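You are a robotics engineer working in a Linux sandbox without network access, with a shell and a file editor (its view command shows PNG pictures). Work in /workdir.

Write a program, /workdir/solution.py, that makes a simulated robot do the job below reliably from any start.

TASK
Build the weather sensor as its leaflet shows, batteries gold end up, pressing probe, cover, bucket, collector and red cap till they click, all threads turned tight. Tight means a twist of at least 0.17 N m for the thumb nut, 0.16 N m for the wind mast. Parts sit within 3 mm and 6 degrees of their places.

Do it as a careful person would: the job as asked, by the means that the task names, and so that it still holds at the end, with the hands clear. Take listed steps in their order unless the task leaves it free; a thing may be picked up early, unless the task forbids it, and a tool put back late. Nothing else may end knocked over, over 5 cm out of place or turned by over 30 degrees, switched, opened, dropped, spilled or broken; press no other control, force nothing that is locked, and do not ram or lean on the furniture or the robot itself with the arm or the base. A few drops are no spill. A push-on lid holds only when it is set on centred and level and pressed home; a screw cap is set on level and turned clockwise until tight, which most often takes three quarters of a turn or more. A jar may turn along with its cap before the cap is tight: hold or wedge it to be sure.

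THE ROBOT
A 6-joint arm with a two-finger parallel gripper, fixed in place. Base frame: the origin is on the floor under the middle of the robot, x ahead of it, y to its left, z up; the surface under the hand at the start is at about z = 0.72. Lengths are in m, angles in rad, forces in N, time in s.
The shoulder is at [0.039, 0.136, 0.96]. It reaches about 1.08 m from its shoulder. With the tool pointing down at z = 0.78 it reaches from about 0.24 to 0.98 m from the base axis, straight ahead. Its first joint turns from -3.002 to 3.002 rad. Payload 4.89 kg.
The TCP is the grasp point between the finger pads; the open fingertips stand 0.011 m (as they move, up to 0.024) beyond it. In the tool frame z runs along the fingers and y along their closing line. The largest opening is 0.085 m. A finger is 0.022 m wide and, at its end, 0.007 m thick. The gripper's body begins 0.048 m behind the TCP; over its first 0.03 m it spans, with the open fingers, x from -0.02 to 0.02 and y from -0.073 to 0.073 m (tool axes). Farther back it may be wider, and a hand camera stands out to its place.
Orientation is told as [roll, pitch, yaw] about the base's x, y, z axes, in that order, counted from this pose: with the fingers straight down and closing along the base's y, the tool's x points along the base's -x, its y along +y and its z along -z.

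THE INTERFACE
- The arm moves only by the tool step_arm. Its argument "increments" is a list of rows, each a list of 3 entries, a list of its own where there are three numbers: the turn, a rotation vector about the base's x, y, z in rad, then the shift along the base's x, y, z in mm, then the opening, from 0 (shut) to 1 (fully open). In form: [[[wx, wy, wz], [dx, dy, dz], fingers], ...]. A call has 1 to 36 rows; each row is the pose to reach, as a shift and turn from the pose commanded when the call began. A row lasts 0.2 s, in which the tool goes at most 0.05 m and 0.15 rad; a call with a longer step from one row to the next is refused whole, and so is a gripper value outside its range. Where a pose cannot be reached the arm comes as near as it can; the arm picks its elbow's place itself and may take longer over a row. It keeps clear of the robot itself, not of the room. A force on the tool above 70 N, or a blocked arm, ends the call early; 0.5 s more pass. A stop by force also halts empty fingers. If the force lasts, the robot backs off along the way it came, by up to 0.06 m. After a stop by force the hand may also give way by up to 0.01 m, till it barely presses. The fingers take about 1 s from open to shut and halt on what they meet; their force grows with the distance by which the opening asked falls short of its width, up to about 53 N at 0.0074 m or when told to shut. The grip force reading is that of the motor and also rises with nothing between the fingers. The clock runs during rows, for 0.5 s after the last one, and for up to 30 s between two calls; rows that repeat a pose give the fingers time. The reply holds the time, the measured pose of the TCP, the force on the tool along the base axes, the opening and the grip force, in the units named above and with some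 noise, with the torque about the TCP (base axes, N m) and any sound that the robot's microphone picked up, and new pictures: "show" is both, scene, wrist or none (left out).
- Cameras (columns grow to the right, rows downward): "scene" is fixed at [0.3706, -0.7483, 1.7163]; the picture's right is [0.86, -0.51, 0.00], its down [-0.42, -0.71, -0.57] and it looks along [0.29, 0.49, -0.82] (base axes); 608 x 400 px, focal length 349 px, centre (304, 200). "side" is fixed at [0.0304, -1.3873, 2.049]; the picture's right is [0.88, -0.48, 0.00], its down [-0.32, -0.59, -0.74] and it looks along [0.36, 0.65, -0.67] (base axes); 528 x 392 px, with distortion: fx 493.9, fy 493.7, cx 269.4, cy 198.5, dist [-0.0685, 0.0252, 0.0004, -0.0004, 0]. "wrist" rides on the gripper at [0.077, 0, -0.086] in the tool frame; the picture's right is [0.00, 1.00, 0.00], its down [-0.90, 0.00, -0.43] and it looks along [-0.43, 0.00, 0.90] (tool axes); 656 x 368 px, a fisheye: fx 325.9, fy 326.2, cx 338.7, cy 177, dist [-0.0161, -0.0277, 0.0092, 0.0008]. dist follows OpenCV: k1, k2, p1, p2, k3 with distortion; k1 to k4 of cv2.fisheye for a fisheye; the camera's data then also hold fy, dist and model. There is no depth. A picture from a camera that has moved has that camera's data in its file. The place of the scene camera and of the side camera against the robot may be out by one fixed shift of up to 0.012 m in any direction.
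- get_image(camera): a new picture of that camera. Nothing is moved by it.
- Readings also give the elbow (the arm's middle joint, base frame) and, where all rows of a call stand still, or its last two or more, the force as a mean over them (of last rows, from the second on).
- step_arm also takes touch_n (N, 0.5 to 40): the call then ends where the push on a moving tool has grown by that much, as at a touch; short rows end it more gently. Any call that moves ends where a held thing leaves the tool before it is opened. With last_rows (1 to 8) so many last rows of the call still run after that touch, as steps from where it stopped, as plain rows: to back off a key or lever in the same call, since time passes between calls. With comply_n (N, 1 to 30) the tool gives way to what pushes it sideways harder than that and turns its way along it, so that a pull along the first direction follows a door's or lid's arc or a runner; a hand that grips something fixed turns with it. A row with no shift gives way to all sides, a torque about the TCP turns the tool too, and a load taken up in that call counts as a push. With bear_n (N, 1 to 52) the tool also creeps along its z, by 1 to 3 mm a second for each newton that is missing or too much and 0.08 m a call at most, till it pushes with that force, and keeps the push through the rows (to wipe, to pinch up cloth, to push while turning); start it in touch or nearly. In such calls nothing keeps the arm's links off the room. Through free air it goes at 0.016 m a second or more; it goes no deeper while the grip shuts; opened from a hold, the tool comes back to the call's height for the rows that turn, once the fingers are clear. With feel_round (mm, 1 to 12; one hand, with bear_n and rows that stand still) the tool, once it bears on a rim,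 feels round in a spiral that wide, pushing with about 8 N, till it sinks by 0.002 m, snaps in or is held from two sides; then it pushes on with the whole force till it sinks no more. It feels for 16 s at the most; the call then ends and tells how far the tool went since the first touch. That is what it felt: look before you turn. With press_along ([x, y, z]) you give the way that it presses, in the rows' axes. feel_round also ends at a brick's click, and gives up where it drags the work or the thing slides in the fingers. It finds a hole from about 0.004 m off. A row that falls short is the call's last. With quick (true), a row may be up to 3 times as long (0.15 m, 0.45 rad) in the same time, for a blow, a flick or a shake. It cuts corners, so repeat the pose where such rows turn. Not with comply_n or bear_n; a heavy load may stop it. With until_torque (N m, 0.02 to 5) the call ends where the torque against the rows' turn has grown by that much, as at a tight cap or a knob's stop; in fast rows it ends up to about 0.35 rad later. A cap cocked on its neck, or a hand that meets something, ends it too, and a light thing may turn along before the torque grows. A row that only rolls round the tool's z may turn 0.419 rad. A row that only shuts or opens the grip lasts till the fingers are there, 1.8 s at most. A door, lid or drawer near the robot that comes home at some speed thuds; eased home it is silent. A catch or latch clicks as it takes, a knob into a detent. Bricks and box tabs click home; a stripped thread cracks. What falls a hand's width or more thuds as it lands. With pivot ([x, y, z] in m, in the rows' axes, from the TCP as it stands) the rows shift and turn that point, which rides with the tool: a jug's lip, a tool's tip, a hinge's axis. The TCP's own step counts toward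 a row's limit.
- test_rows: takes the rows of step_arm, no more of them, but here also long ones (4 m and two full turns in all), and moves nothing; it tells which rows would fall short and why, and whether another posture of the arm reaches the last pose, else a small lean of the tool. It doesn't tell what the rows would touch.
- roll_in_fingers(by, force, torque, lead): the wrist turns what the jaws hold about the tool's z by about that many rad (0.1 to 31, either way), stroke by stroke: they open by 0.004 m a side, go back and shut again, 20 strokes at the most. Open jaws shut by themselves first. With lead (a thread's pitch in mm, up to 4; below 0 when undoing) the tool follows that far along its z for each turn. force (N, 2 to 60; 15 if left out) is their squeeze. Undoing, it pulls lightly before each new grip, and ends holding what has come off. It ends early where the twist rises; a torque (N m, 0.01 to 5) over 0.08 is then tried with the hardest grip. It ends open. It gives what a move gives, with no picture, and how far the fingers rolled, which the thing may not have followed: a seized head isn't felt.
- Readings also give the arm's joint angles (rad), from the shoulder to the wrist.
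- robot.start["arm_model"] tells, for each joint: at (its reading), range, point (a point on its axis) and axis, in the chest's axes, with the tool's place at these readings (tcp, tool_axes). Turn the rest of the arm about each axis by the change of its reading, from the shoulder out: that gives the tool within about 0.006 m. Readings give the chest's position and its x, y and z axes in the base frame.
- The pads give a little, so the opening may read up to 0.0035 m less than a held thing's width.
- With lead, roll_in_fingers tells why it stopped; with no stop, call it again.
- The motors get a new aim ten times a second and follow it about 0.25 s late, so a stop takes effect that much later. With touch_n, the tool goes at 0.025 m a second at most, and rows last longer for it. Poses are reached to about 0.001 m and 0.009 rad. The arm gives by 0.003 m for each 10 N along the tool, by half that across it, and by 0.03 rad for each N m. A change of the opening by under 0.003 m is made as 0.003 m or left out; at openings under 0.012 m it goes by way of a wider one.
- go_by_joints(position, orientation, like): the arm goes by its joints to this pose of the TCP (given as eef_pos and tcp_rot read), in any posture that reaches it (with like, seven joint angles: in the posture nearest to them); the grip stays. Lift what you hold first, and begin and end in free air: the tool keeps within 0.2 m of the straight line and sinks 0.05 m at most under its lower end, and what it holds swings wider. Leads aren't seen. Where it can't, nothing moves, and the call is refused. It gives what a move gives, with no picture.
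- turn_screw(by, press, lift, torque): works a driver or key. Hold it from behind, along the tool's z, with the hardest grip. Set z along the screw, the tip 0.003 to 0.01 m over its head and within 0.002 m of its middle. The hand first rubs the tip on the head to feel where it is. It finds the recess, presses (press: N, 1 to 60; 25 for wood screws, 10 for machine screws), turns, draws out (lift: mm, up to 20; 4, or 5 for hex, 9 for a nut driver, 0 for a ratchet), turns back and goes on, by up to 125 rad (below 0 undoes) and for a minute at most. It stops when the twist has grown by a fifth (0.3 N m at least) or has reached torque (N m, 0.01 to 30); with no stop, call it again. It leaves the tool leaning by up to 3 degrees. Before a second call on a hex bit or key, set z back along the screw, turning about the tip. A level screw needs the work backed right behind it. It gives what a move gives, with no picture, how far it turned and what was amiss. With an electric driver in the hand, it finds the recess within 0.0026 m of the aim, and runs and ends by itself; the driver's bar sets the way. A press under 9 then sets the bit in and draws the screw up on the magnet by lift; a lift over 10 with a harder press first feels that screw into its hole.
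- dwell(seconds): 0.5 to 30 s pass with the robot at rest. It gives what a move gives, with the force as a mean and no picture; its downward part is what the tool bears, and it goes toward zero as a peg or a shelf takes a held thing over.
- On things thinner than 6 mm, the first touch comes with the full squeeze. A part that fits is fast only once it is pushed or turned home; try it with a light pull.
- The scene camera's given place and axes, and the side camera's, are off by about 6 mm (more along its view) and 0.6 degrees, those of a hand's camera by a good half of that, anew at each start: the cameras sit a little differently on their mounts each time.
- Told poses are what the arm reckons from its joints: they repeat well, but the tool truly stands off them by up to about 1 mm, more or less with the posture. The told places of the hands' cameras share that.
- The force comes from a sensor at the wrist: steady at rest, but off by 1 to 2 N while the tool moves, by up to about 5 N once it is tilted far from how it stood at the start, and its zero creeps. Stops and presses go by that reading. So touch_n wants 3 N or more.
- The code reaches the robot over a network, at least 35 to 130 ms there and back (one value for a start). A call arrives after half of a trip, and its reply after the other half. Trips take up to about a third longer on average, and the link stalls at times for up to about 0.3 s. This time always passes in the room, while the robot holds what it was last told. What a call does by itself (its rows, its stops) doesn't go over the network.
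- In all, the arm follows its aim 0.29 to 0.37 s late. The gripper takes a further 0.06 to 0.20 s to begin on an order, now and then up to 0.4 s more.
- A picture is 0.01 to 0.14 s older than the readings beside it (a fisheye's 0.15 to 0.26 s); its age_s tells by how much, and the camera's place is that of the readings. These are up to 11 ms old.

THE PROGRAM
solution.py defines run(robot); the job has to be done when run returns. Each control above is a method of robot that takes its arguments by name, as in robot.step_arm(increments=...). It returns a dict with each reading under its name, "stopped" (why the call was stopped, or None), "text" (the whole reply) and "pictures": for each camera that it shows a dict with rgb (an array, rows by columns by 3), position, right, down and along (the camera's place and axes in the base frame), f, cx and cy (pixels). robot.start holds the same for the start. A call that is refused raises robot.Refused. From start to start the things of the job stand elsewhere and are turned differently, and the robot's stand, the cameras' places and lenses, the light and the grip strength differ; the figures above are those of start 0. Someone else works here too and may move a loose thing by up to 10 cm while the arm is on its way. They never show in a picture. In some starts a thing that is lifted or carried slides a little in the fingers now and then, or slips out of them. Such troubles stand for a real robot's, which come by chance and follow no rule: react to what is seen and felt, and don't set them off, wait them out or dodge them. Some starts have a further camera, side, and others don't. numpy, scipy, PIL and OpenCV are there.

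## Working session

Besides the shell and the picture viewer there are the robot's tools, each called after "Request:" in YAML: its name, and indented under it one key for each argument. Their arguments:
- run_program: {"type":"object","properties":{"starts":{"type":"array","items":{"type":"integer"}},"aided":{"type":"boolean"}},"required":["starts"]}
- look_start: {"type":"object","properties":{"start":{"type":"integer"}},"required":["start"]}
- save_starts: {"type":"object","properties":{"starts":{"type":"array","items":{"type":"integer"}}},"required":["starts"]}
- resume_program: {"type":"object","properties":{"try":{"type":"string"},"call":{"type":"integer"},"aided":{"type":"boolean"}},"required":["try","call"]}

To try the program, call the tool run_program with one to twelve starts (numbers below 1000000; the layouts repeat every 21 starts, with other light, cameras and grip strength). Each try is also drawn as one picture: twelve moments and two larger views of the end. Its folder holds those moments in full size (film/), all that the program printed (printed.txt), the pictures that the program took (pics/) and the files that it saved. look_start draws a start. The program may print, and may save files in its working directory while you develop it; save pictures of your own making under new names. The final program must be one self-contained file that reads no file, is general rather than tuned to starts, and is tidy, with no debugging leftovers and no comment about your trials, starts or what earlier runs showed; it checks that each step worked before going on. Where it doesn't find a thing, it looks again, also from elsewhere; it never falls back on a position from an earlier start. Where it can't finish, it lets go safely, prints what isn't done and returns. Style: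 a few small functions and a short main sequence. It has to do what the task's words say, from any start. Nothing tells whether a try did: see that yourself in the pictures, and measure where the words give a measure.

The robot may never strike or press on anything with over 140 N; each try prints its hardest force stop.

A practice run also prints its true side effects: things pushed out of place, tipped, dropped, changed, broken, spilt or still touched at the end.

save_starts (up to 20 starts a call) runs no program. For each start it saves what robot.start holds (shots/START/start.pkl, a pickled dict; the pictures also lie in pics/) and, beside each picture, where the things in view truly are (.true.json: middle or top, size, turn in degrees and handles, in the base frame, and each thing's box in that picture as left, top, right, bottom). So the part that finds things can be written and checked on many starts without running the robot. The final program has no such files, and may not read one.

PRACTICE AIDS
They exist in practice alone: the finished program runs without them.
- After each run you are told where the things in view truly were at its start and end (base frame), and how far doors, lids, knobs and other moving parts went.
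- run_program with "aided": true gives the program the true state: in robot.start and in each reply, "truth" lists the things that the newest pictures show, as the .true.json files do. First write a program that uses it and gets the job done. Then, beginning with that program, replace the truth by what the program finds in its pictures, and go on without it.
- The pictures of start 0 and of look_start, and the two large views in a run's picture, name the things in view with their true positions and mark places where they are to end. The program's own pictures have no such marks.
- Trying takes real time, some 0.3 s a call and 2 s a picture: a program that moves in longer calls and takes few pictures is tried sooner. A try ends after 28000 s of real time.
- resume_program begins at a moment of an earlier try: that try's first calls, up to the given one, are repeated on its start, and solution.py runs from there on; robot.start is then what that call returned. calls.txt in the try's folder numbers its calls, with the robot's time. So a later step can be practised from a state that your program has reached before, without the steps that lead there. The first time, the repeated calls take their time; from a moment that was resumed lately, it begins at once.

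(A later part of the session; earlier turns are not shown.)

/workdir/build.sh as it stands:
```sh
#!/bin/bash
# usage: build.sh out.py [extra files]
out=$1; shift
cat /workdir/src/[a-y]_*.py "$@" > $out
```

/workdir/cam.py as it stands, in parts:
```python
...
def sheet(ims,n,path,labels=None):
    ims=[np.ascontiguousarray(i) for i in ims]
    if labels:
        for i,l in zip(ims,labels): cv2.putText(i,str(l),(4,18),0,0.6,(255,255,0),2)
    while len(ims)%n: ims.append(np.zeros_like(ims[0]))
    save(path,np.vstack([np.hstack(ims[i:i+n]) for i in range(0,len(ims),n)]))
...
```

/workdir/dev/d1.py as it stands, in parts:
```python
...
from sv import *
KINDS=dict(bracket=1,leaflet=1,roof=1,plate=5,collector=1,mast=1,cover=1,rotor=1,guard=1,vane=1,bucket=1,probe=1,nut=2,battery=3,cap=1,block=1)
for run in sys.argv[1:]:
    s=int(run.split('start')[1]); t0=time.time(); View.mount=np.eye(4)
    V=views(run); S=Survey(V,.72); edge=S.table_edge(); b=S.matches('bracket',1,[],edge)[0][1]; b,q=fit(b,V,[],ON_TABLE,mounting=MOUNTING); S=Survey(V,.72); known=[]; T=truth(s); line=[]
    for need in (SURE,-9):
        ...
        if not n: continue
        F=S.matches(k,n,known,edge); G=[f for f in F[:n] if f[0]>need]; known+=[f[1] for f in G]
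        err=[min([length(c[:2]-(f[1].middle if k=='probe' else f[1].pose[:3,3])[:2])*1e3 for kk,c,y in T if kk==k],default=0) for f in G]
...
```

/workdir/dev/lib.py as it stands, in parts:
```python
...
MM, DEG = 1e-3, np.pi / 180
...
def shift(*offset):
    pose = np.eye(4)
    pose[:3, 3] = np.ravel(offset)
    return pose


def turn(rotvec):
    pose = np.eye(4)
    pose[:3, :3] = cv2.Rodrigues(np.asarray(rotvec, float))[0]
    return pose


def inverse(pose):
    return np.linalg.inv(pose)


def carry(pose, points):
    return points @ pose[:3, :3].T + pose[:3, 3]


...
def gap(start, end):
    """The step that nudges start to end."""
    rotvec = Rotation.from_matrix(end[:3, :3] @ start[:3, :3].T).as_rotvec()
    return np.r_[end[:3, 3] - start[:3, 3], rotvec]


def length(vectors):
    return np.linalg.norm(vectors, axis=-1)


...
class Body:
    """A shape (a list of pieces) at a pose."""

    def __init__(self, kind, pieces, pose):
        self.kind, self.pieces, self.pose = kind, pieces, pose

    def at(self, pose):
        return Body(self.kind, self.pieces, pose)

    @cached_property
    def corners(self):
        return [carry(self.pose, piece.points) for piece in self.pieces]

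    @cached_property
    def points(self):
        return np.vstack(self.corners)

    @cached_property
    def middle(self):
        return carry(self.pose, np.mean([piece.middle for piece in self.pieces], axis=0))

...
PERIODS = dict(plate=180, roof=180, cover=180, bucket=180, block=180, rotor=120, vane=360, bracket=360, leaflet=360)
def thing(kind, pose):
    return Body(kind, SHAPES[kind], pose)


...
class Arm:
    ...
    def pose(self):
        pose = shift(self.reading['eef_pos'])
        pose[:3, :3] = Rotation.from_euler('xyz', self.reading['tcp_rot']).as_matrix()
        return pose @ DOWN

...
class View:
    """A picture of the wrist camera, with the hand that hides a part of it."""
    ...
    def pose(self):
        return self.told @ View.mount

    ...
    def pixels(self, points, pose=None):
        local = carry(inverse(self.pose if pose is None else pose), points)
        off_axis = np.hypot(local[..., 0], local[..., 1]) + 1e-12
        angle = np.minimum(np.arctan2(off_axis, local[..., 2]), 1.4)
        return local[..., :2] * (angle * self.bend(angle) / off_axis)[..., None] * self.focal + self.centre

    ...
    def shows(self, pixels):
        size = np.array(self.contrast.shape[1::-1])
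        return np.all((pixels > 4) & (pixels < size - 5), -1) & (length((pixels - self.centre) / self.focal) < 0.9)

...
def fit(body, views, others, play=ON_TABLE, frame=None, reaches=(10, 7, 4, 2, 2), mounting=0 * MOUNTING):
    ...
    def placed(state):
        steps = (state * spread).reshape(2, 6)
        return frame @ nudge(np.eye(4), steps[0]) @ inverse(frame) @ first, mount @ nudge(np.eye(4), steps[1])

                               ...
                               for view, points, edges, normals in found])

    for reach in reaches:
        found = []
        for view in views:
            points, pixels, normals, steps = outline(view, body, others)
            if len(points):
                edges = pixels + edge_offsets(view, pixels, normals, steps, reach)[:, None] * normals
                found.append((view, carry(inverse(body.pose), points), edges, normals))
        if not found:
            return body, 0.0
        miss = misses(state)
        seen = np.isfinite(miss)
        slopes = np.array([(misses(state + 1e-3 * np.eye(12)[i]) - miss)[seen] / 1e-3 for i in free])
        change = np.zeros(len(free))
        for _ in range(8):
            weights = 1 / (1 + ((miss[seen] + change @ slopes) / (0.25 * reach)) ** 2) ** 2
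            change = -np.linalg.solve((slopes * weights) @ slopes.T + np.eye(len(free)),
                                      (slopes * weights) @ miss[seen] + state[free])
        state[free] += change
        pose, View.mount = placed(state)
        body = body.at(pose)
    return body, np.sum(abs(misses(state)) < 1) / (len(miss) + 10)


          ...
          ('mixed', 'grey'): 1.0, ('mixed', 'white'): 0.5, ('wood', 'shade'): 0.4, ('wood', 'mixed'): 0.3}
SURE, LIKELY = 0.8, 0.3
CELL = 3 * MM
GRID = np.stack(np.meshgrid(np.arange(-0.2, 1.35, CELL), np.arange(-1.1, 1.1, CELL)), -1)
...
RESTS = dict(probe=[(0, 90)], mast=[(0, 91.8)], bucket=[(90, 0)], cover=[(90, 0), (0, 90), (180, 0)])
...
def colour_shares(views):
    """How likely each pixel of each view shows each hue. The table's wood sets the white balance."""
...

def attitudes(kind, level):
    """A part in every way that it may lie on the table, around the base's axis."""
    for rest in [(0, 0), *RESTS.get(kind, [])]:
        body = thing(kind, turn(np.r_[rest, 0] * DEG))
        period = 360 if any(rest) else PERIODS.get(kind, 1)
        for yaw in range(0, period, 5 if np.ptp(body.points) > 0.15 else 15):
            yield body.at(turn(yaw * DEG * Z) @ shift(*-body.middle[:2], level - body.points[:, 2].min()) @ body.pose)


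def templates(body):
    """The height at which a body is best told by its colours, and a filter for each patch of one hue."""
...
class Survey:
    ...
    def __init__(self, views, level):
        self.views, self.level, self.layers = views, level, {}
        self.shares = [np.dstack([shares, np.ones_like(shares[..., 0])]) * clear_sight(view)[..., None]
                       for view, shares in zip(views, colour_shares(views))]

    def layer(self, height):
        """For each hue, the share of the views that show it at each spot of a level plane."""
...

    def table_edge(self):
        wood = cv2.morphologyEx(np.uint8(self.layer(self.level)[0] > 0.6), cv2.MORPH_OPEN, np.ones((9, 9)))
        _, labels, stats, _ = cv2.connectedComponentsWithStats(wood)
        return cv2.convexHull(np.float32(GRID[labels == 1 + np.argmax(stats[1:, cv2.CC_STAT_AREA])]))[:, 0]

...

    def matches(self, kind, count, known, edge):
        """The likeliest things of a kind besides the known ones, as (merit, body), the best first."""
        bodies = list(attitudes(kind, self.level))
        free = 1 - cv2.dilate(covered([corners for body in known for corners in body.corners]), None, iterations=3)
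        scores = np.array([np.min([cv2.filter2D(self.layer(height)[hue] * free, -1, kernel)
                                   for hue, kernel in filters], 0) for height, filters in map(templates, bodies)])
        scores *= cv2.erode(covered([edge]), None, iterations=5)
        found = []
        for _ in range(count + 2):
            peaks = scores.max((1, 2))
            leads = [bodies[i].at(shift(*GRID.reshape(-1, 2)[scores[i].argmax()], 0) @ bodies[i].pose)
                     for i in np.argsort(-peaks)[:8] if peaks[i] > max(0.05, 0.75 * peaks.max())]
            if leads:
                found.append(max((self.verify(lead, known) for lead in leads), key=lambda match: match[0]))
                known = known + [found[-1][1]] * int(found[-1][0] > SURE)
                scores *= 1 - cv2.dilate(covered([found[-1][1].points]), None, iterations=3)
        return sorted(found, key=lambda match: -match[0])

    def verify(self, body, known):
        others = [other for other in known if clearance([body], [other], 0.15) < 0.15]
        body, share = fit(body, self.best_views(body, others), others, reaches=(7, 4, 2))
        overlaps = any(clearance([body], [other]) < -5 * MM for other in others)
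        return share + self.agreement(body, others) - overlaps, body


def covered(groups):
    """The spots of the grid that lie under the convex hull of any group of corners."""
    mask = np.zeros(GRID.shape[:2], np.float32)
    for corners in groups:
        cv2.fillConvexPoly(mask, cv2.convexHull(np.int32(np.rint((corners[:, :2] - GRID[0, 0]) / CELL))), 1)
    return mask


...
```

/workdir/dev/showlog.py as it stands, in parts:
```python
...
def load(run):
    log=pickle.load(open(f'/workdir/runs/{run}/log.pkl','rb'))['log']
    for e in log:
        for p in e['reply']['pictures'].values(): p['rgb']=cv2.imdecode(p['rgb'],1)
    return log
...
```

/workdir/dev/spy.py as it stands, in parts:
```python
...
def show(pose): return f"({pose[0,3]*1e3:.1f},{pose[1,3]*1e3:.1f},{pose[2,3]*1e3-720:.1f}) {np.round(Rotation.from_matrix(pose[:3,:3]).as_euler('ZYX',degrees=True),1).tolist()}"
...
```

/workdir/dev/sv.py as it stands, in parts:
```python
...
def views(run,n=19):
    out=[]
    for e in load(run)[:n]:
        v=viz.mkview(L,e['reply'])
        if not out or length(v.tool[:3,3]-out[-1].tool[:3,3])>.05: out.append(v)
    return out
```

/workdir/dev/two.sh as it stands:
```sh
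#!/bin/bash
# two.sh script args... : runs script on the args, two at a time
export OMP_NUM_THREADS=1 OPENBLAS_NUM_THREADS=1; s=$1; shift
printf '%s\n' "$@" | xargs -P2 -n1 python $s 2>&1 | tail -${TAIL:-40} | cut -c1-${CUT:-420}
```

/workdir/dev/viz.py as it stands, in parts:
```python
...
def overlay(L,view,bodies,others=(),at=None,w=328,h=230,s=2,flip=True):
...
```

```bash
cd /workdir && cat src/f_plan.py src/g_handle.py
```

```text
# ---------------------------------------------------------------- planning moves and grasps

class Hold(NamedTuple):
    """A place to pinch an upright part (mm), and the ways (degrees) that the jaws may face there."""
    height: float
    width: float
    yaws: tuple = tuple(range(0, 360, 15))
    out: float = 0.0
    mounts: bool = True


class Grasp(NamedTuple):
    tool: np.ndarray
    hold: Hold
    yaw: int
    opening: float = 0.0


ACROSS, LENGTHWISE = (0, 180), (90, 270)
HOLDS = {
    'probe': [Hold(27, 15.9)], 'plate': [Hold(9, 56.2, ACROSS)], 'roof': [Hold(9, 56.2, ACROSS)],
    'nut': [Hold(11, 25)], 'battery': [Hold(42, 14)], 'cover': [Hold(40, 73.4, LENGTHWISE)],
    'bucket': [Hold(20, 22, ACROSS), Hold(15, 52, LENGTHWISE, mounts=False)],
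    'collector': [Hold(80, 4, out=41), Hold(80, 4, out=-41)], 'guard': [Hold(20, 14)],
    'mast': [Hold(149, 11.8), Hold(70, 22, mounts=False)],
    'vane': [Hold(20, 21.8, ACROSS)], 'rotor': [Hold(37, 21.2)], 'cap': [Hold(11, 17.6)],
}
LEANS = (0, -15, 15, -30, 30, -40, 40, -45, 45, -52, 52, -58, 58)


class Cell:
    """The arm, what is known to stand around it, and what it holds (posed in the tool frame)."""

    def __init__(self, robot):
        self.arm = Arm(robot)
        self.level = 0.72
        self.things = [thing('stand', np.eye(4))]
        self.held = None
        self.edge = None

    def one(self, kind):
        return next(body for body in self.things if body.kind == kind)

    def others(self, body):
        return [other for other in self.things if other is not body]

    def swap(self, old, new):
        self.things = self.others(old) + [new]
        return new

    def is_on_table(self, body):
        return depth_within(self.edge, body.points[:, :2]).min() > 0.01


def robot_at(joints, width):
    """The fingers, and the rest of the robot."""
    *links, tool = frames(joints)
    rest = [Body('arm', pieces, pose) for pieces, pose in zip(LINKS, links)]
    return [hand(tool, width, slice(2))], [hand(tool, width, slice(2, None)), *rest]


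def room_at(cell, tool, width, obstacles, part=None):
    """The room that the robot has at a pose where the fingers may touch the table and a part."""
    joints = joints_for(tool)
    if joints is None:
        return -1.0
    fingers, rest = robot_at(joints, width)
    table = thing('table', shift(0, 0, cell.level))
    return min(clearance(fingers, obstacles), clearance(rest, [*obstacles, table] + ([part] if part else [])))


def route(cell, goal):
    """Tool poses, a row apart, that lead to the goal through free air."""
    obstacles = [*cell.things, thing('table', shift(0, 0, cell.level))]
    width = cell.arm.width if cell.held else max(cell.arm.width, cell.arm.asked)

    @cache
    def room(joints):
        fingers, rest = robot_at(joints, width)
        load = [cell.held.at(fingers[0].pose @ cell.held.pose)] if cell.held else []
        return clearance(fingers + rest + load, obstacles, 0.025)

    def is_free(start, end, share):
        needed = share * min(room(start), room(end))
        way = np.linspace(start, end, 2 * len(sweep(start, end)) + 1)[1:-1]
        return all(room(tuple(joints)) >= needed for joints in way)

    def exits(joints):
        tool = frames(joints)[3]
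        inward = unit((SHOULDER - tool[:3, 3]) * (1, 1, 0))
        ways = [joints_for(shift(up * Z + back * inward) @ tool) for up, back in
                ((0.04, 0), (0.1, 0), (0.06, 0.06), (0.16, 0.03), (0.16, 0.14), (0.27, 0.1), (0.3, 0.25))]
        ways += [(joints[0], 0, 1.5, 1.5, np.pi / 2, joints[5])]
        return [joints] + [tuple(way) for way in ways if way is not None and room(tuple(way)) > 0.02]

    def span(way):
        return sum(abs(np.diff(way, axis=0) * (5, 4, 3, 2, 2, 1)).max(1) + 0.01 * length(np.diff(way, axis=0)))

    if joints_for(goal) is None:
        raise Trouble('a place is out of reach')
    start, end = joints_for(cell.arm.aim), tuple(joints_for(goal))
    start = tuple(cell.arm.joints if start is None else start)
    ways = sorted(((start, a, b, end) for a in exits(start) for b in exits(end)), key=span)
    for share, way in product((0.85, 0.4), ways):
        legs = [(a, b) for a, b in zip(way, way[1:]) if a != b]
        if all(is_free(a, b, share) for a, b in legs):
            return [frames(joints)[3] for a, b in legs for joints in sweep(a, b) + [b]]
    raise Trouble('no free way for the arm')


def standoff(part, tool):
    """How far back the hand waits so that it is clear of the part and sees it."""
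    return max(0.05, 0.04 - carry(inverse(tool), part.points)[:, 2].min())


def pinches(cell, part, slant):
    """The grasps with level jaws that are within reach and at most slant degrees off the part's axis."""
    for hold in HOLDS[part.kind]:
        for yaw in hold.yaws:
            place = part.pose @ turn(yaw * DEG * Z) @ shift(0, hold.out * MM, hold.height * MM)
            facing = shift(place[:3, 3]) @ turn(np.arctan2(-place[0, 1], place[1, 1]) * Z)
            for lean in np.array(LEANS if abs(place[2, 1]) < 0.2 else ()) * DEG:
                if place[:3, 2] @ facing[:3, :3] @ (np.sin(lean), 0, np.cos(lean)) >= np.cos(slant * DEG) - 1e-6:
                    lowest = place[2, 3] - (8 * np.cos(lean) + 11 * abs(np.sin(lean))) * MM
                    tool = backed(facing @ turn(lean * Y) @ DOWN, tip(hold.width * MM) - 8 * MM)
                    tool = raised(tool, max(0, cell.level + 1.2 * MM - lowest))
                    if joints_for(tool) is not None:
                        yield Grasp(tool, hold, yaw)


def awkwardness(grasp):
    joints = joints_for(grasp.tool)
    return 6 * np.arccos(min(1, -grasp.tool[2, 2])) + 0.25 * abs(joints[5]) + 5 * max(0, 0.4 - joints[2])


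def grasps(cell, part, obstacles, slant=180):
    """The pinches for which the arm has room, the best first."""
    options = sorted(pinches(cell, part, slant), key=awkwardness)
    for (slack, margin), grasp in product(((20, 5 * MM), (8, 1.5 * MM)), options):
        opening = min((grasp.hold.width + slack) * MM, FULL_OPENING)
        if all(room_at(cell, backed(grasp.tool, back), opening, obstacles, part) > margin
               for back in np.linspace(0, standoff(part, grasp.tool), 3)):
            yield grasp._replace(opening=opening)


def mounting_ways(cell, seated):
    """The grasps from straight above that leave the most room with a part on its seat."""
    def merit(grasp):
        room = room_at(cell, raised(grasp.tool, 3 * MM), (grasp.hold.width + 8) * MM, cell.things)
        return min(room, 10 * MM) - 2 * MM * awkwardness(grasp)

    ways = [(merit(grasp), grasp) for grasp in pinches(cell, seated, 5) if grasp.hold.mounts]
    ways.sort(key=lambda way: -way[0])
    return [grasp for score, grasp in ways if score > ways[0][0] - 2 * MM]


def mounting_grasps(cell, part, obstacles, ways):
    """The grasps on a part that suit one of the mounting ways, and the part's turn on its seat then."""
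    for grasp, way in ((grasp, way) for grasp in grasps(cell, part, obstacles, 5) for way in ways):
        if way.hold == grasp.hold and (way.yaw - grasp.yaw) % PERIODS.get(part.kind, 15) == 0:
            yield grasp, turn((way.yaw - grasp.yaw) * DEG * Z)


def roomy_spots(cell, part, obstacles):
    """Places on the table, well within reach, that have the most room around them."""
    spots = np.mgrid[0:1:0.02, -0.9:0.9:0.02].reshape(2, -1).T
    margins = np.min([0.05 + depth_within(cell.edge, spots)]
                     + [-depth_within(body.points[:, :2], spots) for body in obstacles], axis=0)
    scores = (np.minimum(margins, 0.12) - 0.03 * length(spots - part.middle[:2])
              - 0.5 * np.maximum(abs(length(spots - SHOULDER[:2]) - 0.62) - 0.18, 0))
    scores[(margins < 0.04) | (depth_within(cell.edge, spots) < 0.04)] = -np.inf
    for _ in range(12):
        if np.isfinite(scores.max()):
            spot = spots[np.argmax(scores)]
            scores[length(spots - spot) < 0.06] = -np.inf
            yield spot


def set_downs(cell, part, grasp, obstacles, spots, upright):
    """The part as it could be set down from a grasp, either upright or as it lies now."""
    attitude = part.at(shift(0, 0, cell.level)) if upright else part
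    attitude = shift(*-attitude.middle[:2], 0) @ attitude.pose
    relative, start = inverse(part.pose) @ grasp.tool, joints_for(grasp.tool)
    for spot in spots:
        poses = [shift(*spot, 0) @ turn(yaw * DEG * Z) @ attitude for yaw in range(0, 360, 20)]
        reached = [(pose, joints) for pose in poses if (joints := joints_for(pose @ relative)) is not None]
        for pose, _ in sorted(reached, key=lambda option: length(option[1] - start)):
            placed, tool = part.at(pose), pose @ relative
            ways = (tool, raised(tool, 0.03), backed(tool, standoff(placed, tool)))
            if (clearance([placed], obstacles) > 0.015 and cell.is_on_table(placed)
                    and all(room_at(cell, way, grasp.opening, obstacles, placed) > 6 * MM for way in ways)):
                yield placed


def regrasp_plan(cell, part, ways):
    """A grasp, and a place to set the part down at from where it is easier to mount; or None."""
    obstacles = cell.others(part)
    spots = list(roomy_spots(cell, part, obstacles))
    for upright in (True, False):
        for grasp in islice(grasps(cell, part, obstacles, 59 if upright else 180), 8):
            for placed in islice(set_downs(cell, part, grasp, obstacles, spots, upright), 40):
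                if any(mounting_grasps(cell, placed, obstacles, ways) if upright
                       else grasps(cell, placed, obstacles, 46)):
                    return grasp, placed
    return None


# ---------------------------------------------------------------- handling parts

def travel(cell, goal, width=None):
    """Goes to a pose through free air."""
    if width is not None:
        cell.arm.asked = width
    stop = cell.arm.follow(route(cell, goal))
    if stop:
        raise Trouble(stop)


def look(cell):
    cell.arm.follow([cell.arm.aim], show='wrist')
    return View(cell.arm.reading, cell.arm.pose)


def measure_held(cell, view):
    """Measures how the part sits in the fingers now."""
    part, share = fit(cell.held.at(view.tool @ cell.held.pose), [view], cell.things, IN_FINGERS, view.tool)
    cell.held = part.at(inverse(view.tool) @ part.pose)
    return part


def pick(cell, part, grasp):
    """Goes over a part, looks at it once more, and lifts it."""
    arm = cell.arm
    travel(cell, backed(grasp.tool, standoff(part, grasp.tool)), grasp.opening)
    seen, share = fit(part, [look(cell)], cell.others(part))
    if share < 0.3:
        raise Trouble('not there')
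    tool, part = seen.pose @ inverse(part.pose) @ grasp.tool, cell.swap(part, seen)
    arm.line(backed(tool, 0.025))
    arm.line(tool, 5 * MM, touch_n=6)
    arm.grip(0)
    cell.held, cell.things = part.at(inverse(tool) @ part.pose), cell.others(part)
    arm.line(backed(tool, 0.04), 0.02)


def release(cell, pose, opening):
    """Lets go of the part, which stands at a pose, and backs off."""
    arm, part = cell.arm, cell.held.at(pose)
    arm.grip(opening)
    cell.held, cell.things = None, cell.things + [part]
    arm.line(backed(arm.aim, standoff(part, arm.aim)), 0.02)
    return part


def set_down(cell, placed, opening):
    arm, tool = cell.arm, placed.pose @ inverse(cell.held.pose)
    travel(cell, raised(tool, 0.03))
    arm.line(raised(tool, 8 * MM), 0.01)
    arm.line(raised(tool, -4 * MM), 2 * MM, touch_n=3)
    return release(cell, placed.pose, opening)


def fetch(cell, part, seat):
    """Gets a part into the fingers so that it can be mounted; returns the grasp and the seat."""
    ways = mounting_ways(cell, part.at(seat))
    for _ in range(4):
        for grasp, twist in mounting_grasps(cell, part, cell.others(part), ways):
            pick(cell, part, grasp)
            return grasp, seat @ twist
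        grasp, placed = regrasp_plan(cell, part, ways)
        pick(cell, part, grasp)
        part = set_down(cell, placed, grasp.opening)


def line_up(cell, pose):
    """Brings the held part to a pose, more exactly than one move does."""
    arm = cell.arm
    arm.line(pose @ inverse(cell.held.pose), 0.01)
    for _ in range(6):
        miss = gap(arm.pose @ cell.held.pose, pose)
        if length(miss[:2]) < 0.3 * MM and abs(miss[3:]).max() < 0.4 * DEG:
            return
        aim = nudge(arm.aim, miss * (0.6, 0.6, 0, 0.4, 0.4, 0.4))
        arm.follow([shift(2 * MM, 2 * MM, 2 * MM) @ aim, aim])


def height_over(cell, seat):
    return (cell.arm.pose @ cell.held.pose)[2, 3] - seat[2, 3]


def feel_in(cell, force):
    """Lets the tool feel for the hole under the held part and push it in."""
    cell.arm.follow([cell.arm.aim] * 3, bear_n=force, feel_round=3)
    return cell.arm.reading['text']
```

```bash
cd /workdir && cat dev/w0.py dev/m9.py dev/m10.py dev/spy.py dev/sv.py dev/fake.py dev/dry.py
```

```text
def flat(x,y,yaw=0): return shift(x*MM,y*MM,.72)@turn(yaw*DEG*Z)
def lying(x,y,yaw,h,pitch=0): return flat(x,y,yaw)@shift(0,0,h*MM)@turn((90+pitch)*DEG*Y)
def world0(cell):
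    T=[('bracket',flat(755.2,-200.4,-90.03)),('plate',flat(691.7,215.2,-57.1)),('plate',flat(583,-95,-7)),('plate',flat(598,89,-80)),('plate',flat(531,234,-78)),('plate',flat(905,293,-33)),
     ('roof',flat(778.8,63.4,-153.8)),('battery',flat(585.3,-8)),('battery',flat(576,-188)),('battery',flat(624,-525)),('probe',lying(671.8,-28.4,-96.5,7.8)),('nut',flat(619.6,-170.3)),('nut',flat(801,222)),
     ('bucket',flat(535.2,-374.2,-117.95)@shift(0,0,.0105)@turn(-90*DEG*X)),('cover',flat(600.5,-446.6,-108.86)@shift(0,0,.0168)@turn(-90*DEG*X)@shift(0,0,.0562)@turn(np.pi*X)),
     ('vane',flat(556.8,-572.3,-86.6)),('guard',flat(654,-627.9)),('rotor',flat(765.9,-621.5,-2.3)),('collector',flat(767.7,-484)),('cap',flat(850.5,-62.3)),('mast',lying(906.1,-115.9,88.9,15,1.8)),
     ('block',flat(645,-274,90)),('leaflet',flat(950,-200,-90))]
    cell.edge=np.array([(.5,-.8),(1.15,-.8),(1.15,.42),(.5,.42)])
    cell.things+= [thing(k,p) for k,p in T]
    View.mount=nudge(np.eye(4),np.array([1.37*MM,-.86*MM,-2.58*MM,-.14*DEG,-.07*DEG,-.15*DEG]))
ROUND=tuple(range(0,360,15))
STEPS=[('probe',(-135,0,40),49,ROUND,'clicks'),*[('plate',(-135,0,40+15*k),142,(0,180),'rests') for k in range(5)],('roof',(-135,0,115),142,(0,180),'rests'),
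 *[('nut',(x,0,129),142,ROUND,'screws') for x in(-169,-101)],*[('battery',(-35,y,40),66,ROUND,'rests') for y in(0,-21,21)],('cover',(-35,0,40),90,(90,270),'clicks'),
 ('bucket',(135,0,40),49,(0,180),'clicks'),('collector',(135,0,40),68,ROUND,'clicks'),('guard',(135,0,108),126,ROUND,'rests'),('mast',(37,0,40),57,ROUND,'screws'),
 ('vane',(37,0,170),249,(0,),'rests'),('rotor',(37,0,197),249,(0,120,240),'rests'),('cap',(37,0,242),249,ROUND,'clicks')]
def bring(cell,step):
    kind,place,mouth,yaws,how=step; arm=cell.arm; b=cell.one('bracket')
    part=[p for p in cell.things if p.kind==kind and p.pose[2,3]<.75][0]
    seats=b.pose@shift(np.array(place)*MM)@turn(yaws[0]*DEG*Z)
    g,seat=fetch(cell,part,seats); up=(mouth-place[2])*MM
    travel(cell,raised(seat,up+.02)@inverse(cell.held.pose)); v=look(cell); held=measure_held(cell,v)
    new,q=fit(b,[v],cell.others(b)+[held],reaches=(5,3,2,2)); cell.swap(b,new); seat=new.pose@inverse(b.pose)@seat
    goal=seat@inverse(cell.held.pose)
    line_up(cell,raised(seat,up+.003)); foot(cell,seat)
    return goal,seat,g
def foot(cell,seat): print('   foot off',mmdeg(gap(seat,cell.arm.pose@cell.held.pose)))
def seated(cell,body):
    fit(body,[look(cell)],cell.others(body),ON_TABLE+[0,0,.005,0,0,0],reaches=(6,4,2,2))
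def simple(cell,step):
    arm=cell.arm; goal,seat,g=bring(cell,step)
    arm.line(raised(arm.aim,-height_over(cell,seat)+(.005 if step[:2]==('plate',(-135,0,40)) else -.005)),.004,touch_n=5); foot(cell,seat)
    if step[4]=='clicks': feel_in(cell,45); foot(cell,seat)
    elif height_over(cell,seat)>.007: feel_in(cell,8); foot(cell,seat)
    if height_over(cell,seat)>.009: look(cell); raise Trouble('stuck')
    seated(cell,release(cell,seat,min(g.hold.width*MM+.008,FULL_OPENING)))
def run(robot):
    cell=Cell(Spy(robot)); world0(cell); first=restore(cell) if STATE else 0
    try: main(cell,first)
    finally: checkpoint(cell,'end'); dump()
def press(cell):
    arm=cell.arm
    for force in (25,40,52):
        if not arm.clicked: arm.follow([arm.aim]*8,bear_n=force); arm.note(arm.reading)
def main(cell,first):
    arm=cell.arm
    for i,step in list(enumerate(STEPS))[first:]:
        checkpoint(cell,i)
        goal,seat,g=bring(cell,step); arm.clicked=False
        arm.line(raised(arm.aim,-height_over(cell,seat)-.005),.004,touch_n=5); foot(cell,seat)
        if step[4]=='screws':
            for _ in range(5):
                t=arm.note(arm.robot.roll_in_fingers(by=31,force=15,torque=.22,lead=1.0)); arm.asked=arm.width
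                if 'stopped' in t: break
        else:
            if height_over(cell,seat)>.003: feel_in(cell,8); foot(cell,seat)
            if step[4]=='clicks': press(cell); foot(cell,seat)
        look(cell)
        seated(cell,release(cell,seat,min(g.hold.width*MM+.008,FULL_OPENING)))
    for yaw in (0,180):
        travel(cell,cell.one('bracket').pose@turn((yaw+90)*DEG*Z)@shift(-.15,0,.34)@turn(-.3*Y)@DOWN if yaw==0 else cell.one('bracket').pose@shift(.037,-.05,.33)@turn(90*DEG*Z)@DOWN); look(cell)
def run(robot):
    cell=Cell(Spy(robot))
    cell.things.append(Body('clutter',[Piece('hole',box((0,1500),both(1500),(720,1000)))],shift(.25,0,0)))
    try:
        for r,azs in ((.38,np.linspace(90,-90,9)),(.70,np.linspace(-90,90,10))):
            for az in azs:
                goal=shift(.06,0,1.10)@turn(az*DEG*Z)@shift(r,0,0)@DOWN
                cell.arm.asked=FULL_OPENING
                cell.arm.follow([frames(j)[3] for j in sweep(cell.arm.joints,joints_for(goal))]+[goal]*2,show='wrist')
    finally: checkpoint(cell,'end'); dump()


# ======== development only
import pickle, time, sys, base64, zlib, warnings
warnings.filterwarnings('ignore','Gimbal')
LOG=[]; CALLS=[0]; CELL=[None]; CHECK={}
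STD={'t','eef_pos','tcp_rot','wrist_force','mean force','wrist_torque','opening','grip_force','joint angles','elbow',"joints allow a turn about the tool's z of",'chest position','chest axes','truth'}
def show(pose): return f"({pose[0,3]*1e3:.1f},{pose[1,3]*1e3:.1f},{pose[2,3]*1e3-720:.1f}) {np.round(Rotation.from_matrix(pose[:3,:3]).as_euler('ZYX',degrees=True),1).tolist()}"
def mmdeg(g): return np.round(g*[1e3,1e3,1e3,1/DEG,1/DEG,1/DEG],2).tolist()
def caller():
    f=sys._getframe(2); names=[]
    while f and len(names)<2:
        if f.f_code.co_name not in('follow','line','grip','call','<module>','<genexpr>','<listcomp>'): names.append(f.f_code.co_name)
        f=f.f_back
    return '<'.join(names)
class Spy:
    def __init__(s,robot): s.robot=robot; s.start=robot.start; s.Refused=robot.Refused
    def __getattr__(s,name):
        def call(**k):
            who=caller(); l=getattr(s.robot,name)(**k); CALLS[0]+=1; cell=CELL[0]
            if 'eef_pos' in l:
                extra=[x.replace('the force on the tool changed by as much as was asked','TOUCH').split('; the commanded pose')[0][:300] for x in l['text'].split('\n') if x and x.split(':')[0] not in STD]
                opts={a:b for a,b in k.items() if a not in('increments','show')}
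                if extra or opts or who.split('<')[0] not in('look','travel'):
                    p=l['eef_pos']; print(f"  #{CALLS[0]} {who} {opts or ''} t={l['t']:.0f} ({p[0]*1e3:.1f},{p[1]*1e3:.1f},{p[2]*1e3-720:.1f}) F={l['wrist_force']} Tz={l['wrist_torque'][2]} w={l['opening']*1e3:.1f} g={l['grip_force']:.0f}",*extra)
            if l.get('pictures') and cell:
                r=dict(l); r['pictures']={n:{**p,'rgb':cv2.imencode('.png',p['rgb'])[1]} for n,p in l['pictures'].items()}
                LOG.append(dict(call=CALLS[0],tag=who,reply=r,mount=View.mount,things=[(b.kind,b.pose) for b in cell.things],held=cell.held and (cell.held.kind,cell.held.pose)))
            return l
        return call
_fit=fit
def fit(body,views,others,*a,**k):
    new,q=_fit(body,views,others,*a,**k); who=sys._getframe(1).f_code.co_name
    if who not in QUIET:
        g=gap(body.pose,new.pose)
        if len(a)>1: g=(g.reshape(2,3)@a[1][:3,:3]).ravel()
        print(f'  fit {who} {body.kind} q={q:.2f} moved {mmdeg(g)} pic {len(LOG)-1}')
    return new,q
QUIET={'find','identify'}
_Cell=Cell
class Cell(_Cell):
    def __init__(s,robot): super().__init__(robot); CELL[0]=s
def checkpoint(cell,tag):
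    d={k:v for k,v in vars(cell).items() if k not in('arm','things','held','views')}
    CHECK[CALLS[0]]=dict(tag=tag,things=[(b.kind,b.pose) for b in cell.things],held=cell.held and (cell.held.kind,cell.held.pose),mount=View.mount,rest=d,asked=cell.arm.asked)
    print(f'== {tag} at call {CALLS[0]} real {time.time()-T0:.0f}s cpu {time.process_time():.0f}s')
def restore(cell):
    c=pickle.loads(zlib.decompress(base64.b64decode(STATE))); CALLS[0]=c['call']
    cell.things=[thing(*t) for t in c['things']]; cell.held=c['held'] and thing(*c['held']); View.mount=c['mount']; vars(cell).update(c['rest']); cell.arm.asked=c['asked']
    return c['tag']
def dump(): pickle.dump(dict(log=LOG,check=CHECK),open('log.pkl','wb'))
T0=time.time(); STATE=None
import sys,glob,json; sys.path[:0]=['/workdir/dev','/workdir']
from showlog import *
NAMES={'sensor bracket':'bracket','shield plate':'plate','solar roof':'roof','green battery':'battery','wind vane':'vane','cup rotor':'rotor','leaf guard':'guard','temperature probe':'probe','thumb nut':'nut'}
def truth(s):
    P={}
    for f in glob.glob(f'/workdir/shots/{s%21 if s%21<20 else 41}/pics/*.true.json'):
        for t in json.load(open(f))['things']: P[(t['name'],tuple(t['centre']))]=(NAMES.get(t['name'],t['name']),np.array(t['centre']),t['yaw'])
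    return list(P.values())
def views(run,n=19):
    out=[]
    for e in load(run)[:n]:
        v=viz.mkview(L,e['reply'])
        if not out or length(v.tool[:3,3]-out[-1].tool[:3,3])>.05: out.append(v)
    return out
"""A kinematic stand-in for the robot, for dry runs."""
import pickle,numpy as np,copy
class Fake:
    class Refused(Exception): pass
    def __init__(s,L,start=0):
        s.L=L; s.start=pickle.load(open(f'/workdir/shots/{start}/start.pkl','rb')); s.r=copy.deepcopy(s.start); s.aim=L.Arm(s).pose; s.n=0; s.rows=0
        p=s.start['pictures']['wrist']; T=L.shift(p['position']); T[:3,:3]=np.c_[p['right'],p['down'],p['along']]; s.cam=L.inverse(s.aim)@T
    def step_arm(s,increments,**k):
        L=s.L; s.n+=1; s.rows+=len(increments); prev=s.aim
        for w,d,g in increments:
            p=L.nudge(s.aim,np.r_[np.array(d)*1e-3,w]); e=L.gap(prev,p); prev=p
            assert np.linalg.norm(e[:3])<=.05 and np.linalg.norm(e[3:])<=.15,e
        s.aim=p; r=s.r=copy.deepcopy(s.r); r['eef_pos']=p[:3,3].tolist(); r['tcp_rot']=L.Rotation.from_matrix((p@L.DOWN)[:3,:3]).as_euler('xyz').tolist(); r['opening']=g*.0853; r['text']=''; r['t']+=.2*len(increments)+.6
        q=L.joints_for(p)
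        if q is None: print('FAKE: out of reach')
        else: r['joint angles']=np.insert(q,2,0).tolist()
        T=p@s.cam; r['pictures']['wrist'].update(position=T[:3,3],right=T[:3,0],down=T[:3,1],along=T[:3,2]); r['pictures']['wrist']['rgb']*=0
        return r
import sys; sys.path.insert(0,'/workdir')
import solution as L, fake
f=fake.Fake(L)
L.fit=lambda b,*a,**k:(b,1.0)
L.feel_in=lambda *a:''
f.roll_in_fingers=lambda **k:{**f.r,"text":"stopped"}
L.run(f); print(f.n,f.rows)
```

View /workdir/start0/pics/000_scene.png

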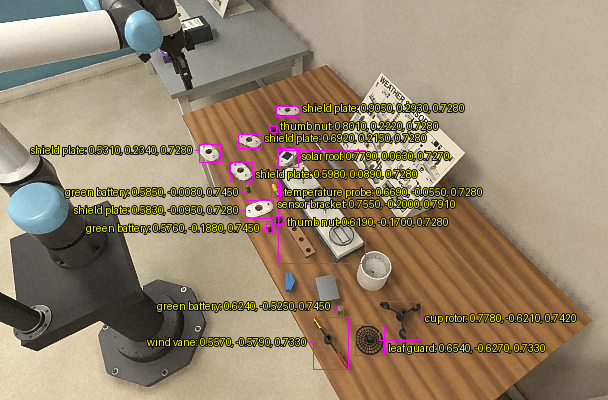

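```bash
cd /workdir && cat dev/showlog.py dev/viz.py dev/state.py; ls runs v; ls runs/013* | head; nproc; free -g | head -2
```

```text
import sys,pickle; sys.path[:0]=['/workdir','/workdir/dev']
import lib as L, cam as K, viz, numpy as np, cv2
from lib import *
def load(run):
    log=pickle.load(open(f'/workdir/runs/{run}/log.pkl','rb'))['log']
    for e in log:
        for p in e['reply']['pictures'].values(): p['rgb']=cv2.imdecode(p['rgb'],1)
    return log
if __name__=='__main__':
    log=load(sys.argv[1]); full='full' in sys.argv; raw='raw' in sys.argv
    sel=[]
    for a in sys.argv[2:]:
        if ':' in a: sel+=list(range(len(log)))[slice(*[int(x) if x else None for x in a.split(':')])]
        elif a.lstrip('-').isdigit(): sel.append(int(a))
    ims=[];lab=[]
    for i in sel:
        e=log[i]; View.mount=e['mount']; v=viz.mkview(L,e['reply']); T=[thing(k,p) for k,p in e['things'] if k not in('stand','leaflet','block')]
        if e['held']: T=[thing(e['held'][0],v.tool@e['held'][1])]+T
        at=carry(v.tool,np.array([0,0,.055])); T=[] if raw else T
        ims.append(viz.overlay(L,v,T,at=at,w=656,h=368,s=1) if full else viz.overlay(L,v,T,at=at,w=300,h=250,s=1.3 if len(sel)>6 else 1.7)); lab.append(f"{i} #{e['call']} {e['tag'][5:]}")
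    K.sheet(ims,2 if full else 4 if len(sel)>6 else 3,'/workdir/v/a.png',lab)
import numpy as np, cv2
def overlay(L,view,bodies,others=(),at=None,w=328,h=230,s=2,flip=True):
    im=(255*(view.picture['rgb']/255.)**.8).astype(np.uint8)
    c=np.int32(view.pixels(bodies[0].middle if at is None else np.array(at)))
    x0,y0=int(np.clip(c[0]-w//2,0,656-w)),int(np.clip(c[1]-h//2,0,368-h))
    im=cv2.resize(im[y0:y0+h,x0:x0+w],None,fx=s,fy=s,interpolation=cv2.INTER_CUBIC)
    for b in bodies:
        P,uv,n,st=L.outline(view,b,[o for o in [*bodies,*others] if o is not b])
        if not len(P): continue
        d=L.edge_offsets(view,uv,n,st,2)
        for p,dd in zip(uv,d): cv2.circle(im,tuple(np.int32((p-(x0,y0)+.5)*s*4-2)),3 if s<3 else 5,(0,255,0) if abs(dd)<1 else (255,0,255),-1,cv2.LINE_AA,2)
    return np.ascontiguousarray(im[::-1,::-1]) if flip else im
def handov(L,view,s=1):
    im=(255*(view.picture['rgb']/255.)**.6).astype(np.uint8)
    yy,xx=np.mgrid[:368,:656]; n,c=view.pieces_at(np.c_[xx.ravel(),yy.ravel()].astype(float),[])
    m=(n>=0).reshape(368,656).astype(np.uint8)
    im=np.ascontiguousarray(im); cv2.drawContours(im,cv2.findContours(m,cv2.RETR_LIST,cv2.CHAIN_APPROX_NONE)[0],-1,(0,255,0),1)
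    return np.ascontiguousarray(im[::-1,::-1])
def mkview(L,reply):
    class R: start=reply
    return L.View(reply,L.Arm(R).pose)
def show(L,pose): 
    return f"({pose[0,3]*1e3:.1f},{pose[1,3]*1e3:.1f},{pose[2,3]*1e3:.1f}) ypr {np.round(L.Rotation.from_matrix(pose[:3,:3]).as_euler('ZYX',degrees=True),2)}"
import sys,pickle,zlib,base64
d=pickle.load(open(f'/workdir/runs/{sys.argv[1]}/log.pkl','rb'))['check']
if len(sys.argv)<3: print({k:v['tag'] for k,v in d.items()}); sys.exit()
c=d[int(sys.argv[2])]; c['call']=int(sys.argv[2])
if len(sys.argv)>3: c['tag']=int(sys.argv[3])
print(f"STATE={base64.b64encode(zlib.compress(pickle.dumps(c)))!r}")
runs:
002_start1
003_start0
004_start0
006_start0
007_start0
008_start0
009_start0
010_start0
011_start0
012_start0
013_start0
014_start0
014_start1
014_start10
014_start11
014_start2
014_start3
014_start4
014_start5
014_start6
014_start7
014_start8
014_start9

v:
a.png
b.png
c.png
o0.png
o1.png
o10.png
o11.png
o2.png
o3.png
o4.png
o5.png
o6.png
o7.png
o8.png
o9.png
scenes0.png
scenes1.png
world0.pkl
world1.pkl
world10.pkl
world11.pkl
world2.pkl
world3.pkl
world4.pkl
world5.pkl
world6.pkl
world7.pkl
world8.pkl
world9.pkl
calls.txt
film
film.png
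log.pkl
pics
printed.txt
solution.py
2
               total        used        free      shared  buff/cache   available
Mem:               3           0           3           0           0           3
```

```bash
cd /workdir && python - <<'E'
import re
p='src/e_find.py'; s=open(p).read()
s=s.replace('''def attitudes(kind, level):
    """A part in every way that it may lie on the table, around the base's axis."""
    for rest in [(0, 0), *RESTS.get(kind, [])]:
        body = thing(kind, turn(np.r_[rest, 0] * DEG))
        period = 360 if any(rest) else PERIODS.get(kind, 1)
        for yaw in range(0, period, 5 if np.ptp(body.points) > 0.15 else 15):
            yield body.at(turn(yaw * DEG * Z) @ shift(*-body.middle[:2], level - body.points[:, 2].min()) @ body.pose)
''','''def laid(body, spot, level):
    """A body moved so that it rests on the table with its middle over a spot."""
    return body.at(shift(*spot - body.middle[:2], level - body.points[:, 2].min()) @ body.pose)


def attitudes(model, level):
    """A thing in every way that it may lie on the table, around the base's axis."""
    for rest in [(0, 0), *RESTS.get(model.kind, [])]:
        period = 360 if any(rest) else PERIODS.get(model.kind, 1)
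        for yaw in range(0, period, 5 if np.ptp(model.points, axis=0).max() > 0.15 else 15):
            yield laid(model.at(turn(yaw * DEG * Z) @ turn(np.r_[rest, 0] * DEG)), np.zeros(2), level)
''')
a=s.index('    def matches(self'); b=s.index('    def verify(self')
s=s[:a]+'''    def scores(self, body, free):
        """How well a body's colours match at each spot. Wide areas of one hue don't count."""
        height, filters = templates(body)
        return np.min([cv2.filter2D(cv2.morphologyEx(self.layer(height)[hue], cv2.MORPH_TOPHAT, np.ones(kernel.shape))
                                    * free, -1, kernel) for hue, kernel in filters], 0)

    def matches(self, model, count, known):
        """The likeliest things like the model besides the known ones, as (merit, body), the best first."""
        bodies = list(attitudes(model, self.level))
        free = 1 - cv2.dilate(covered([corners for body in known for corners in body.corners]), None, iterations=3)
        scores = np.array([self.scores(body, free) for body in bodies])
        scores *= cv2.erode(covered([self.edge]), None, iterations=3)
        found = []
        while len(found) < count + 2 and scores.max() > 0.05:
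            row, column = np.unravel_index(scores.max(0).argmax(), free.shape)
            near = np.s_[max(row - 10, 0):row + 11, max(column - 10, 0):column + 11]
            peaks = scores[:, near[0], near[1]].reshape(len(bodies), -1)
            leads = [laid(bodies[i], GRID[near].reshape(-1, 2)[peaks[i].argmax()], self.level)
                     for i in np.argsort(-peaks.max(1))[:10] if peaks[i].max() > 0.7 * peaks.max()]
            merit, body = max((self.verify(lead, known) for lead in leads), key=lambda match: match[0])
            found.append((merit, body))
            known = known + [body] * int(merit > SURE)
            scores *= 1 - cv2.dilate(covered([body.points, leads[0].points]), None, iterations=3)
        return sorted(found, key=lambda match: -match[0])

'''+s[b:]
s=s.replace('''                       for view, shares in zip(views, colour_shares(views))]

''','''                       for view, shares in zip(views, colour_shares(views))]

''')
s=s.replace('''    def table_edge(self):
''','''    @cached_property
    def edge(self):
        """The outline of the table."""
''')
s=s.replace("SURE, LIKELY = 0.8, 0.3","SURE, LIKELY = 0.95, 0.3")
open(p,'w').write(s)
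p='src/d_camera.py'; s=open(p).read()
s=s.replace('''        body = body.at(pose)
    return body, np''','''        spin = 0 if body.kind in PERIODS else gap(pose, first)[3:] @ pose[:3, 2]
        body = body.at(pose @ turn(spin * Z))
    return body, np''')
s=s.replace("found.append((view, carry(inverse(body.pose), points), edges, normals))","found.append((view, carry(inverse(placed(state)[0]), points), edges, normals))")
open(p,'w').write(s)
p='dev/d1.py'; s=open(p).read()
s=s.replace("KINDS=dict(bracket=1,leaflet=1,roof=1,plate=5,collector=1,","KINDS=dict(bracket=1,leaflet=1,roof=1,collector=1,plate=5,")
s=s.replace("edge=S.table_edge(); b=S.matches('bracket',1,[],edge)","edge=S.edge; b=S.matches(thing('bracket',np.eye(4)),1,[])").replace("S.matches(k,n,known,edge)","S.matches(thing(k,np.eye(4)),n,known)")
open(p,'w').write(s)
E
./build.sh dev/lib.py && time dev/two.sh dev/d1.py 014_start{2,5,4,7,10,11}
```

```text
5 18 69s brac 164/72, leaf 159, roof 156, coll 162, plat 144/71, mast 144/30, cove 140/59, roto 132, guar 114, vane 117, buck 140, prob 121, nut 123, cap 149, BATT 76, BLOC 78, block at [ 75. -96.] -178
2 18 70s brac 148/67, leaf 157, roof 148, coll 162, plat 133/41, mast 117, roto 112, guar 109, vane 112, buck 147, prob 113, nut 112, cap 141, COVE 71/43, BATT 65, BLOC 94/27, block at [  74. -111.] -180
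4 17 61s brac 172/67, leaf 160, roof 161, coll 171, plat 139/70, mast 139, cove 145/16, roto 134, guar 136, vane 116, buck 152, prob 129, nut 126, cap 172, BATT 76, BLOC 84, block at [  54. -130.] 180
7 16 64s brac 168/56, leaf 147, roof 153, coll 160, plat 128/24, mast 146/23, cove 132, roto 124, guar 126, vane 119, buck 135, prob 101 ERR23, nut 132, cap 159, BATT 63, BLOC 79, block at [  67. -114.] 179
10 18 67s brac 162/63, leaf 165, roof 146, coll 167, plat 120/57, mast 140, cove 130/35, roto 130, guar 119, vane 125, buck 141, prob 119, nut 121, cap 140, BATT 68, BLOC 68, block at [  73. -102.] -179
11 18 66s brac 174/63, leaf 157, roof 142, coll 156, plat 133/56, mast 146, cove 150, roto 123, guar 115, vane 117, buck 154, prob 104, nut 126, cap 149, BATT 55, BLOC 78, block at [-56. 151.] -1
real	3m21.335s
user	6m30.266s
sys	0m4.512s
```

```bash
cd /workdir && cat > dev/crop.py <<'E'
"""crop.py RUN START kind: the best survey views of a found thing"""
import sys; sys.path.insert(0,'/workdir/dev')
from sv import *
ims=[];lab=[]
for a in sys.argv[1:]:
    run,kind=a.split(':'); s=int(run.split('start')[1]); W=pickle.load(open(f'/workdir/v/world{s}.pkl','rb')); View.mount=W['mount']
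    T=[thing(*t) for t in W['things']]; b=[t for t in T if t.kind==kind][0]; O=[t for t in T if t is not b]; V=views(run)
    print(viz.show(L,b.pose), b.pose[:3,2].round(2))
    near=sorted([v for v in V if v.shows(v.pixels(b.points)).all()],key=lambda v:length(v.pose[:3,3]-b.middle))[:5]
    for v in near: ims.append(viz.overlay(L,v,[b],O,w=90,h=90,s=3.3)); lab.append(a[4:])
K.sheet(ims,5,'/workdir/v/a.png',lab)
E
python dev/crop.py 014_start2:cover 014_start7:cover 014_start7:probe
```

```text
(1140.2,143.5,720.0) ypr [91.02  0.    0.  ] [0. 0. 1.]
(493.2,-335.4,720.0) ypr [118.58   0.     0.  ] [0. 0. 1.]
(648.0,-140.1,727.9) ypr [-157.73   90.      0.  ] [-0.93 -0.38  0.  ]<sys>:0: UserWarning: Gimbal lock detected. Setting third angle to zero since it is not possible to uniquely determine all angles.
```

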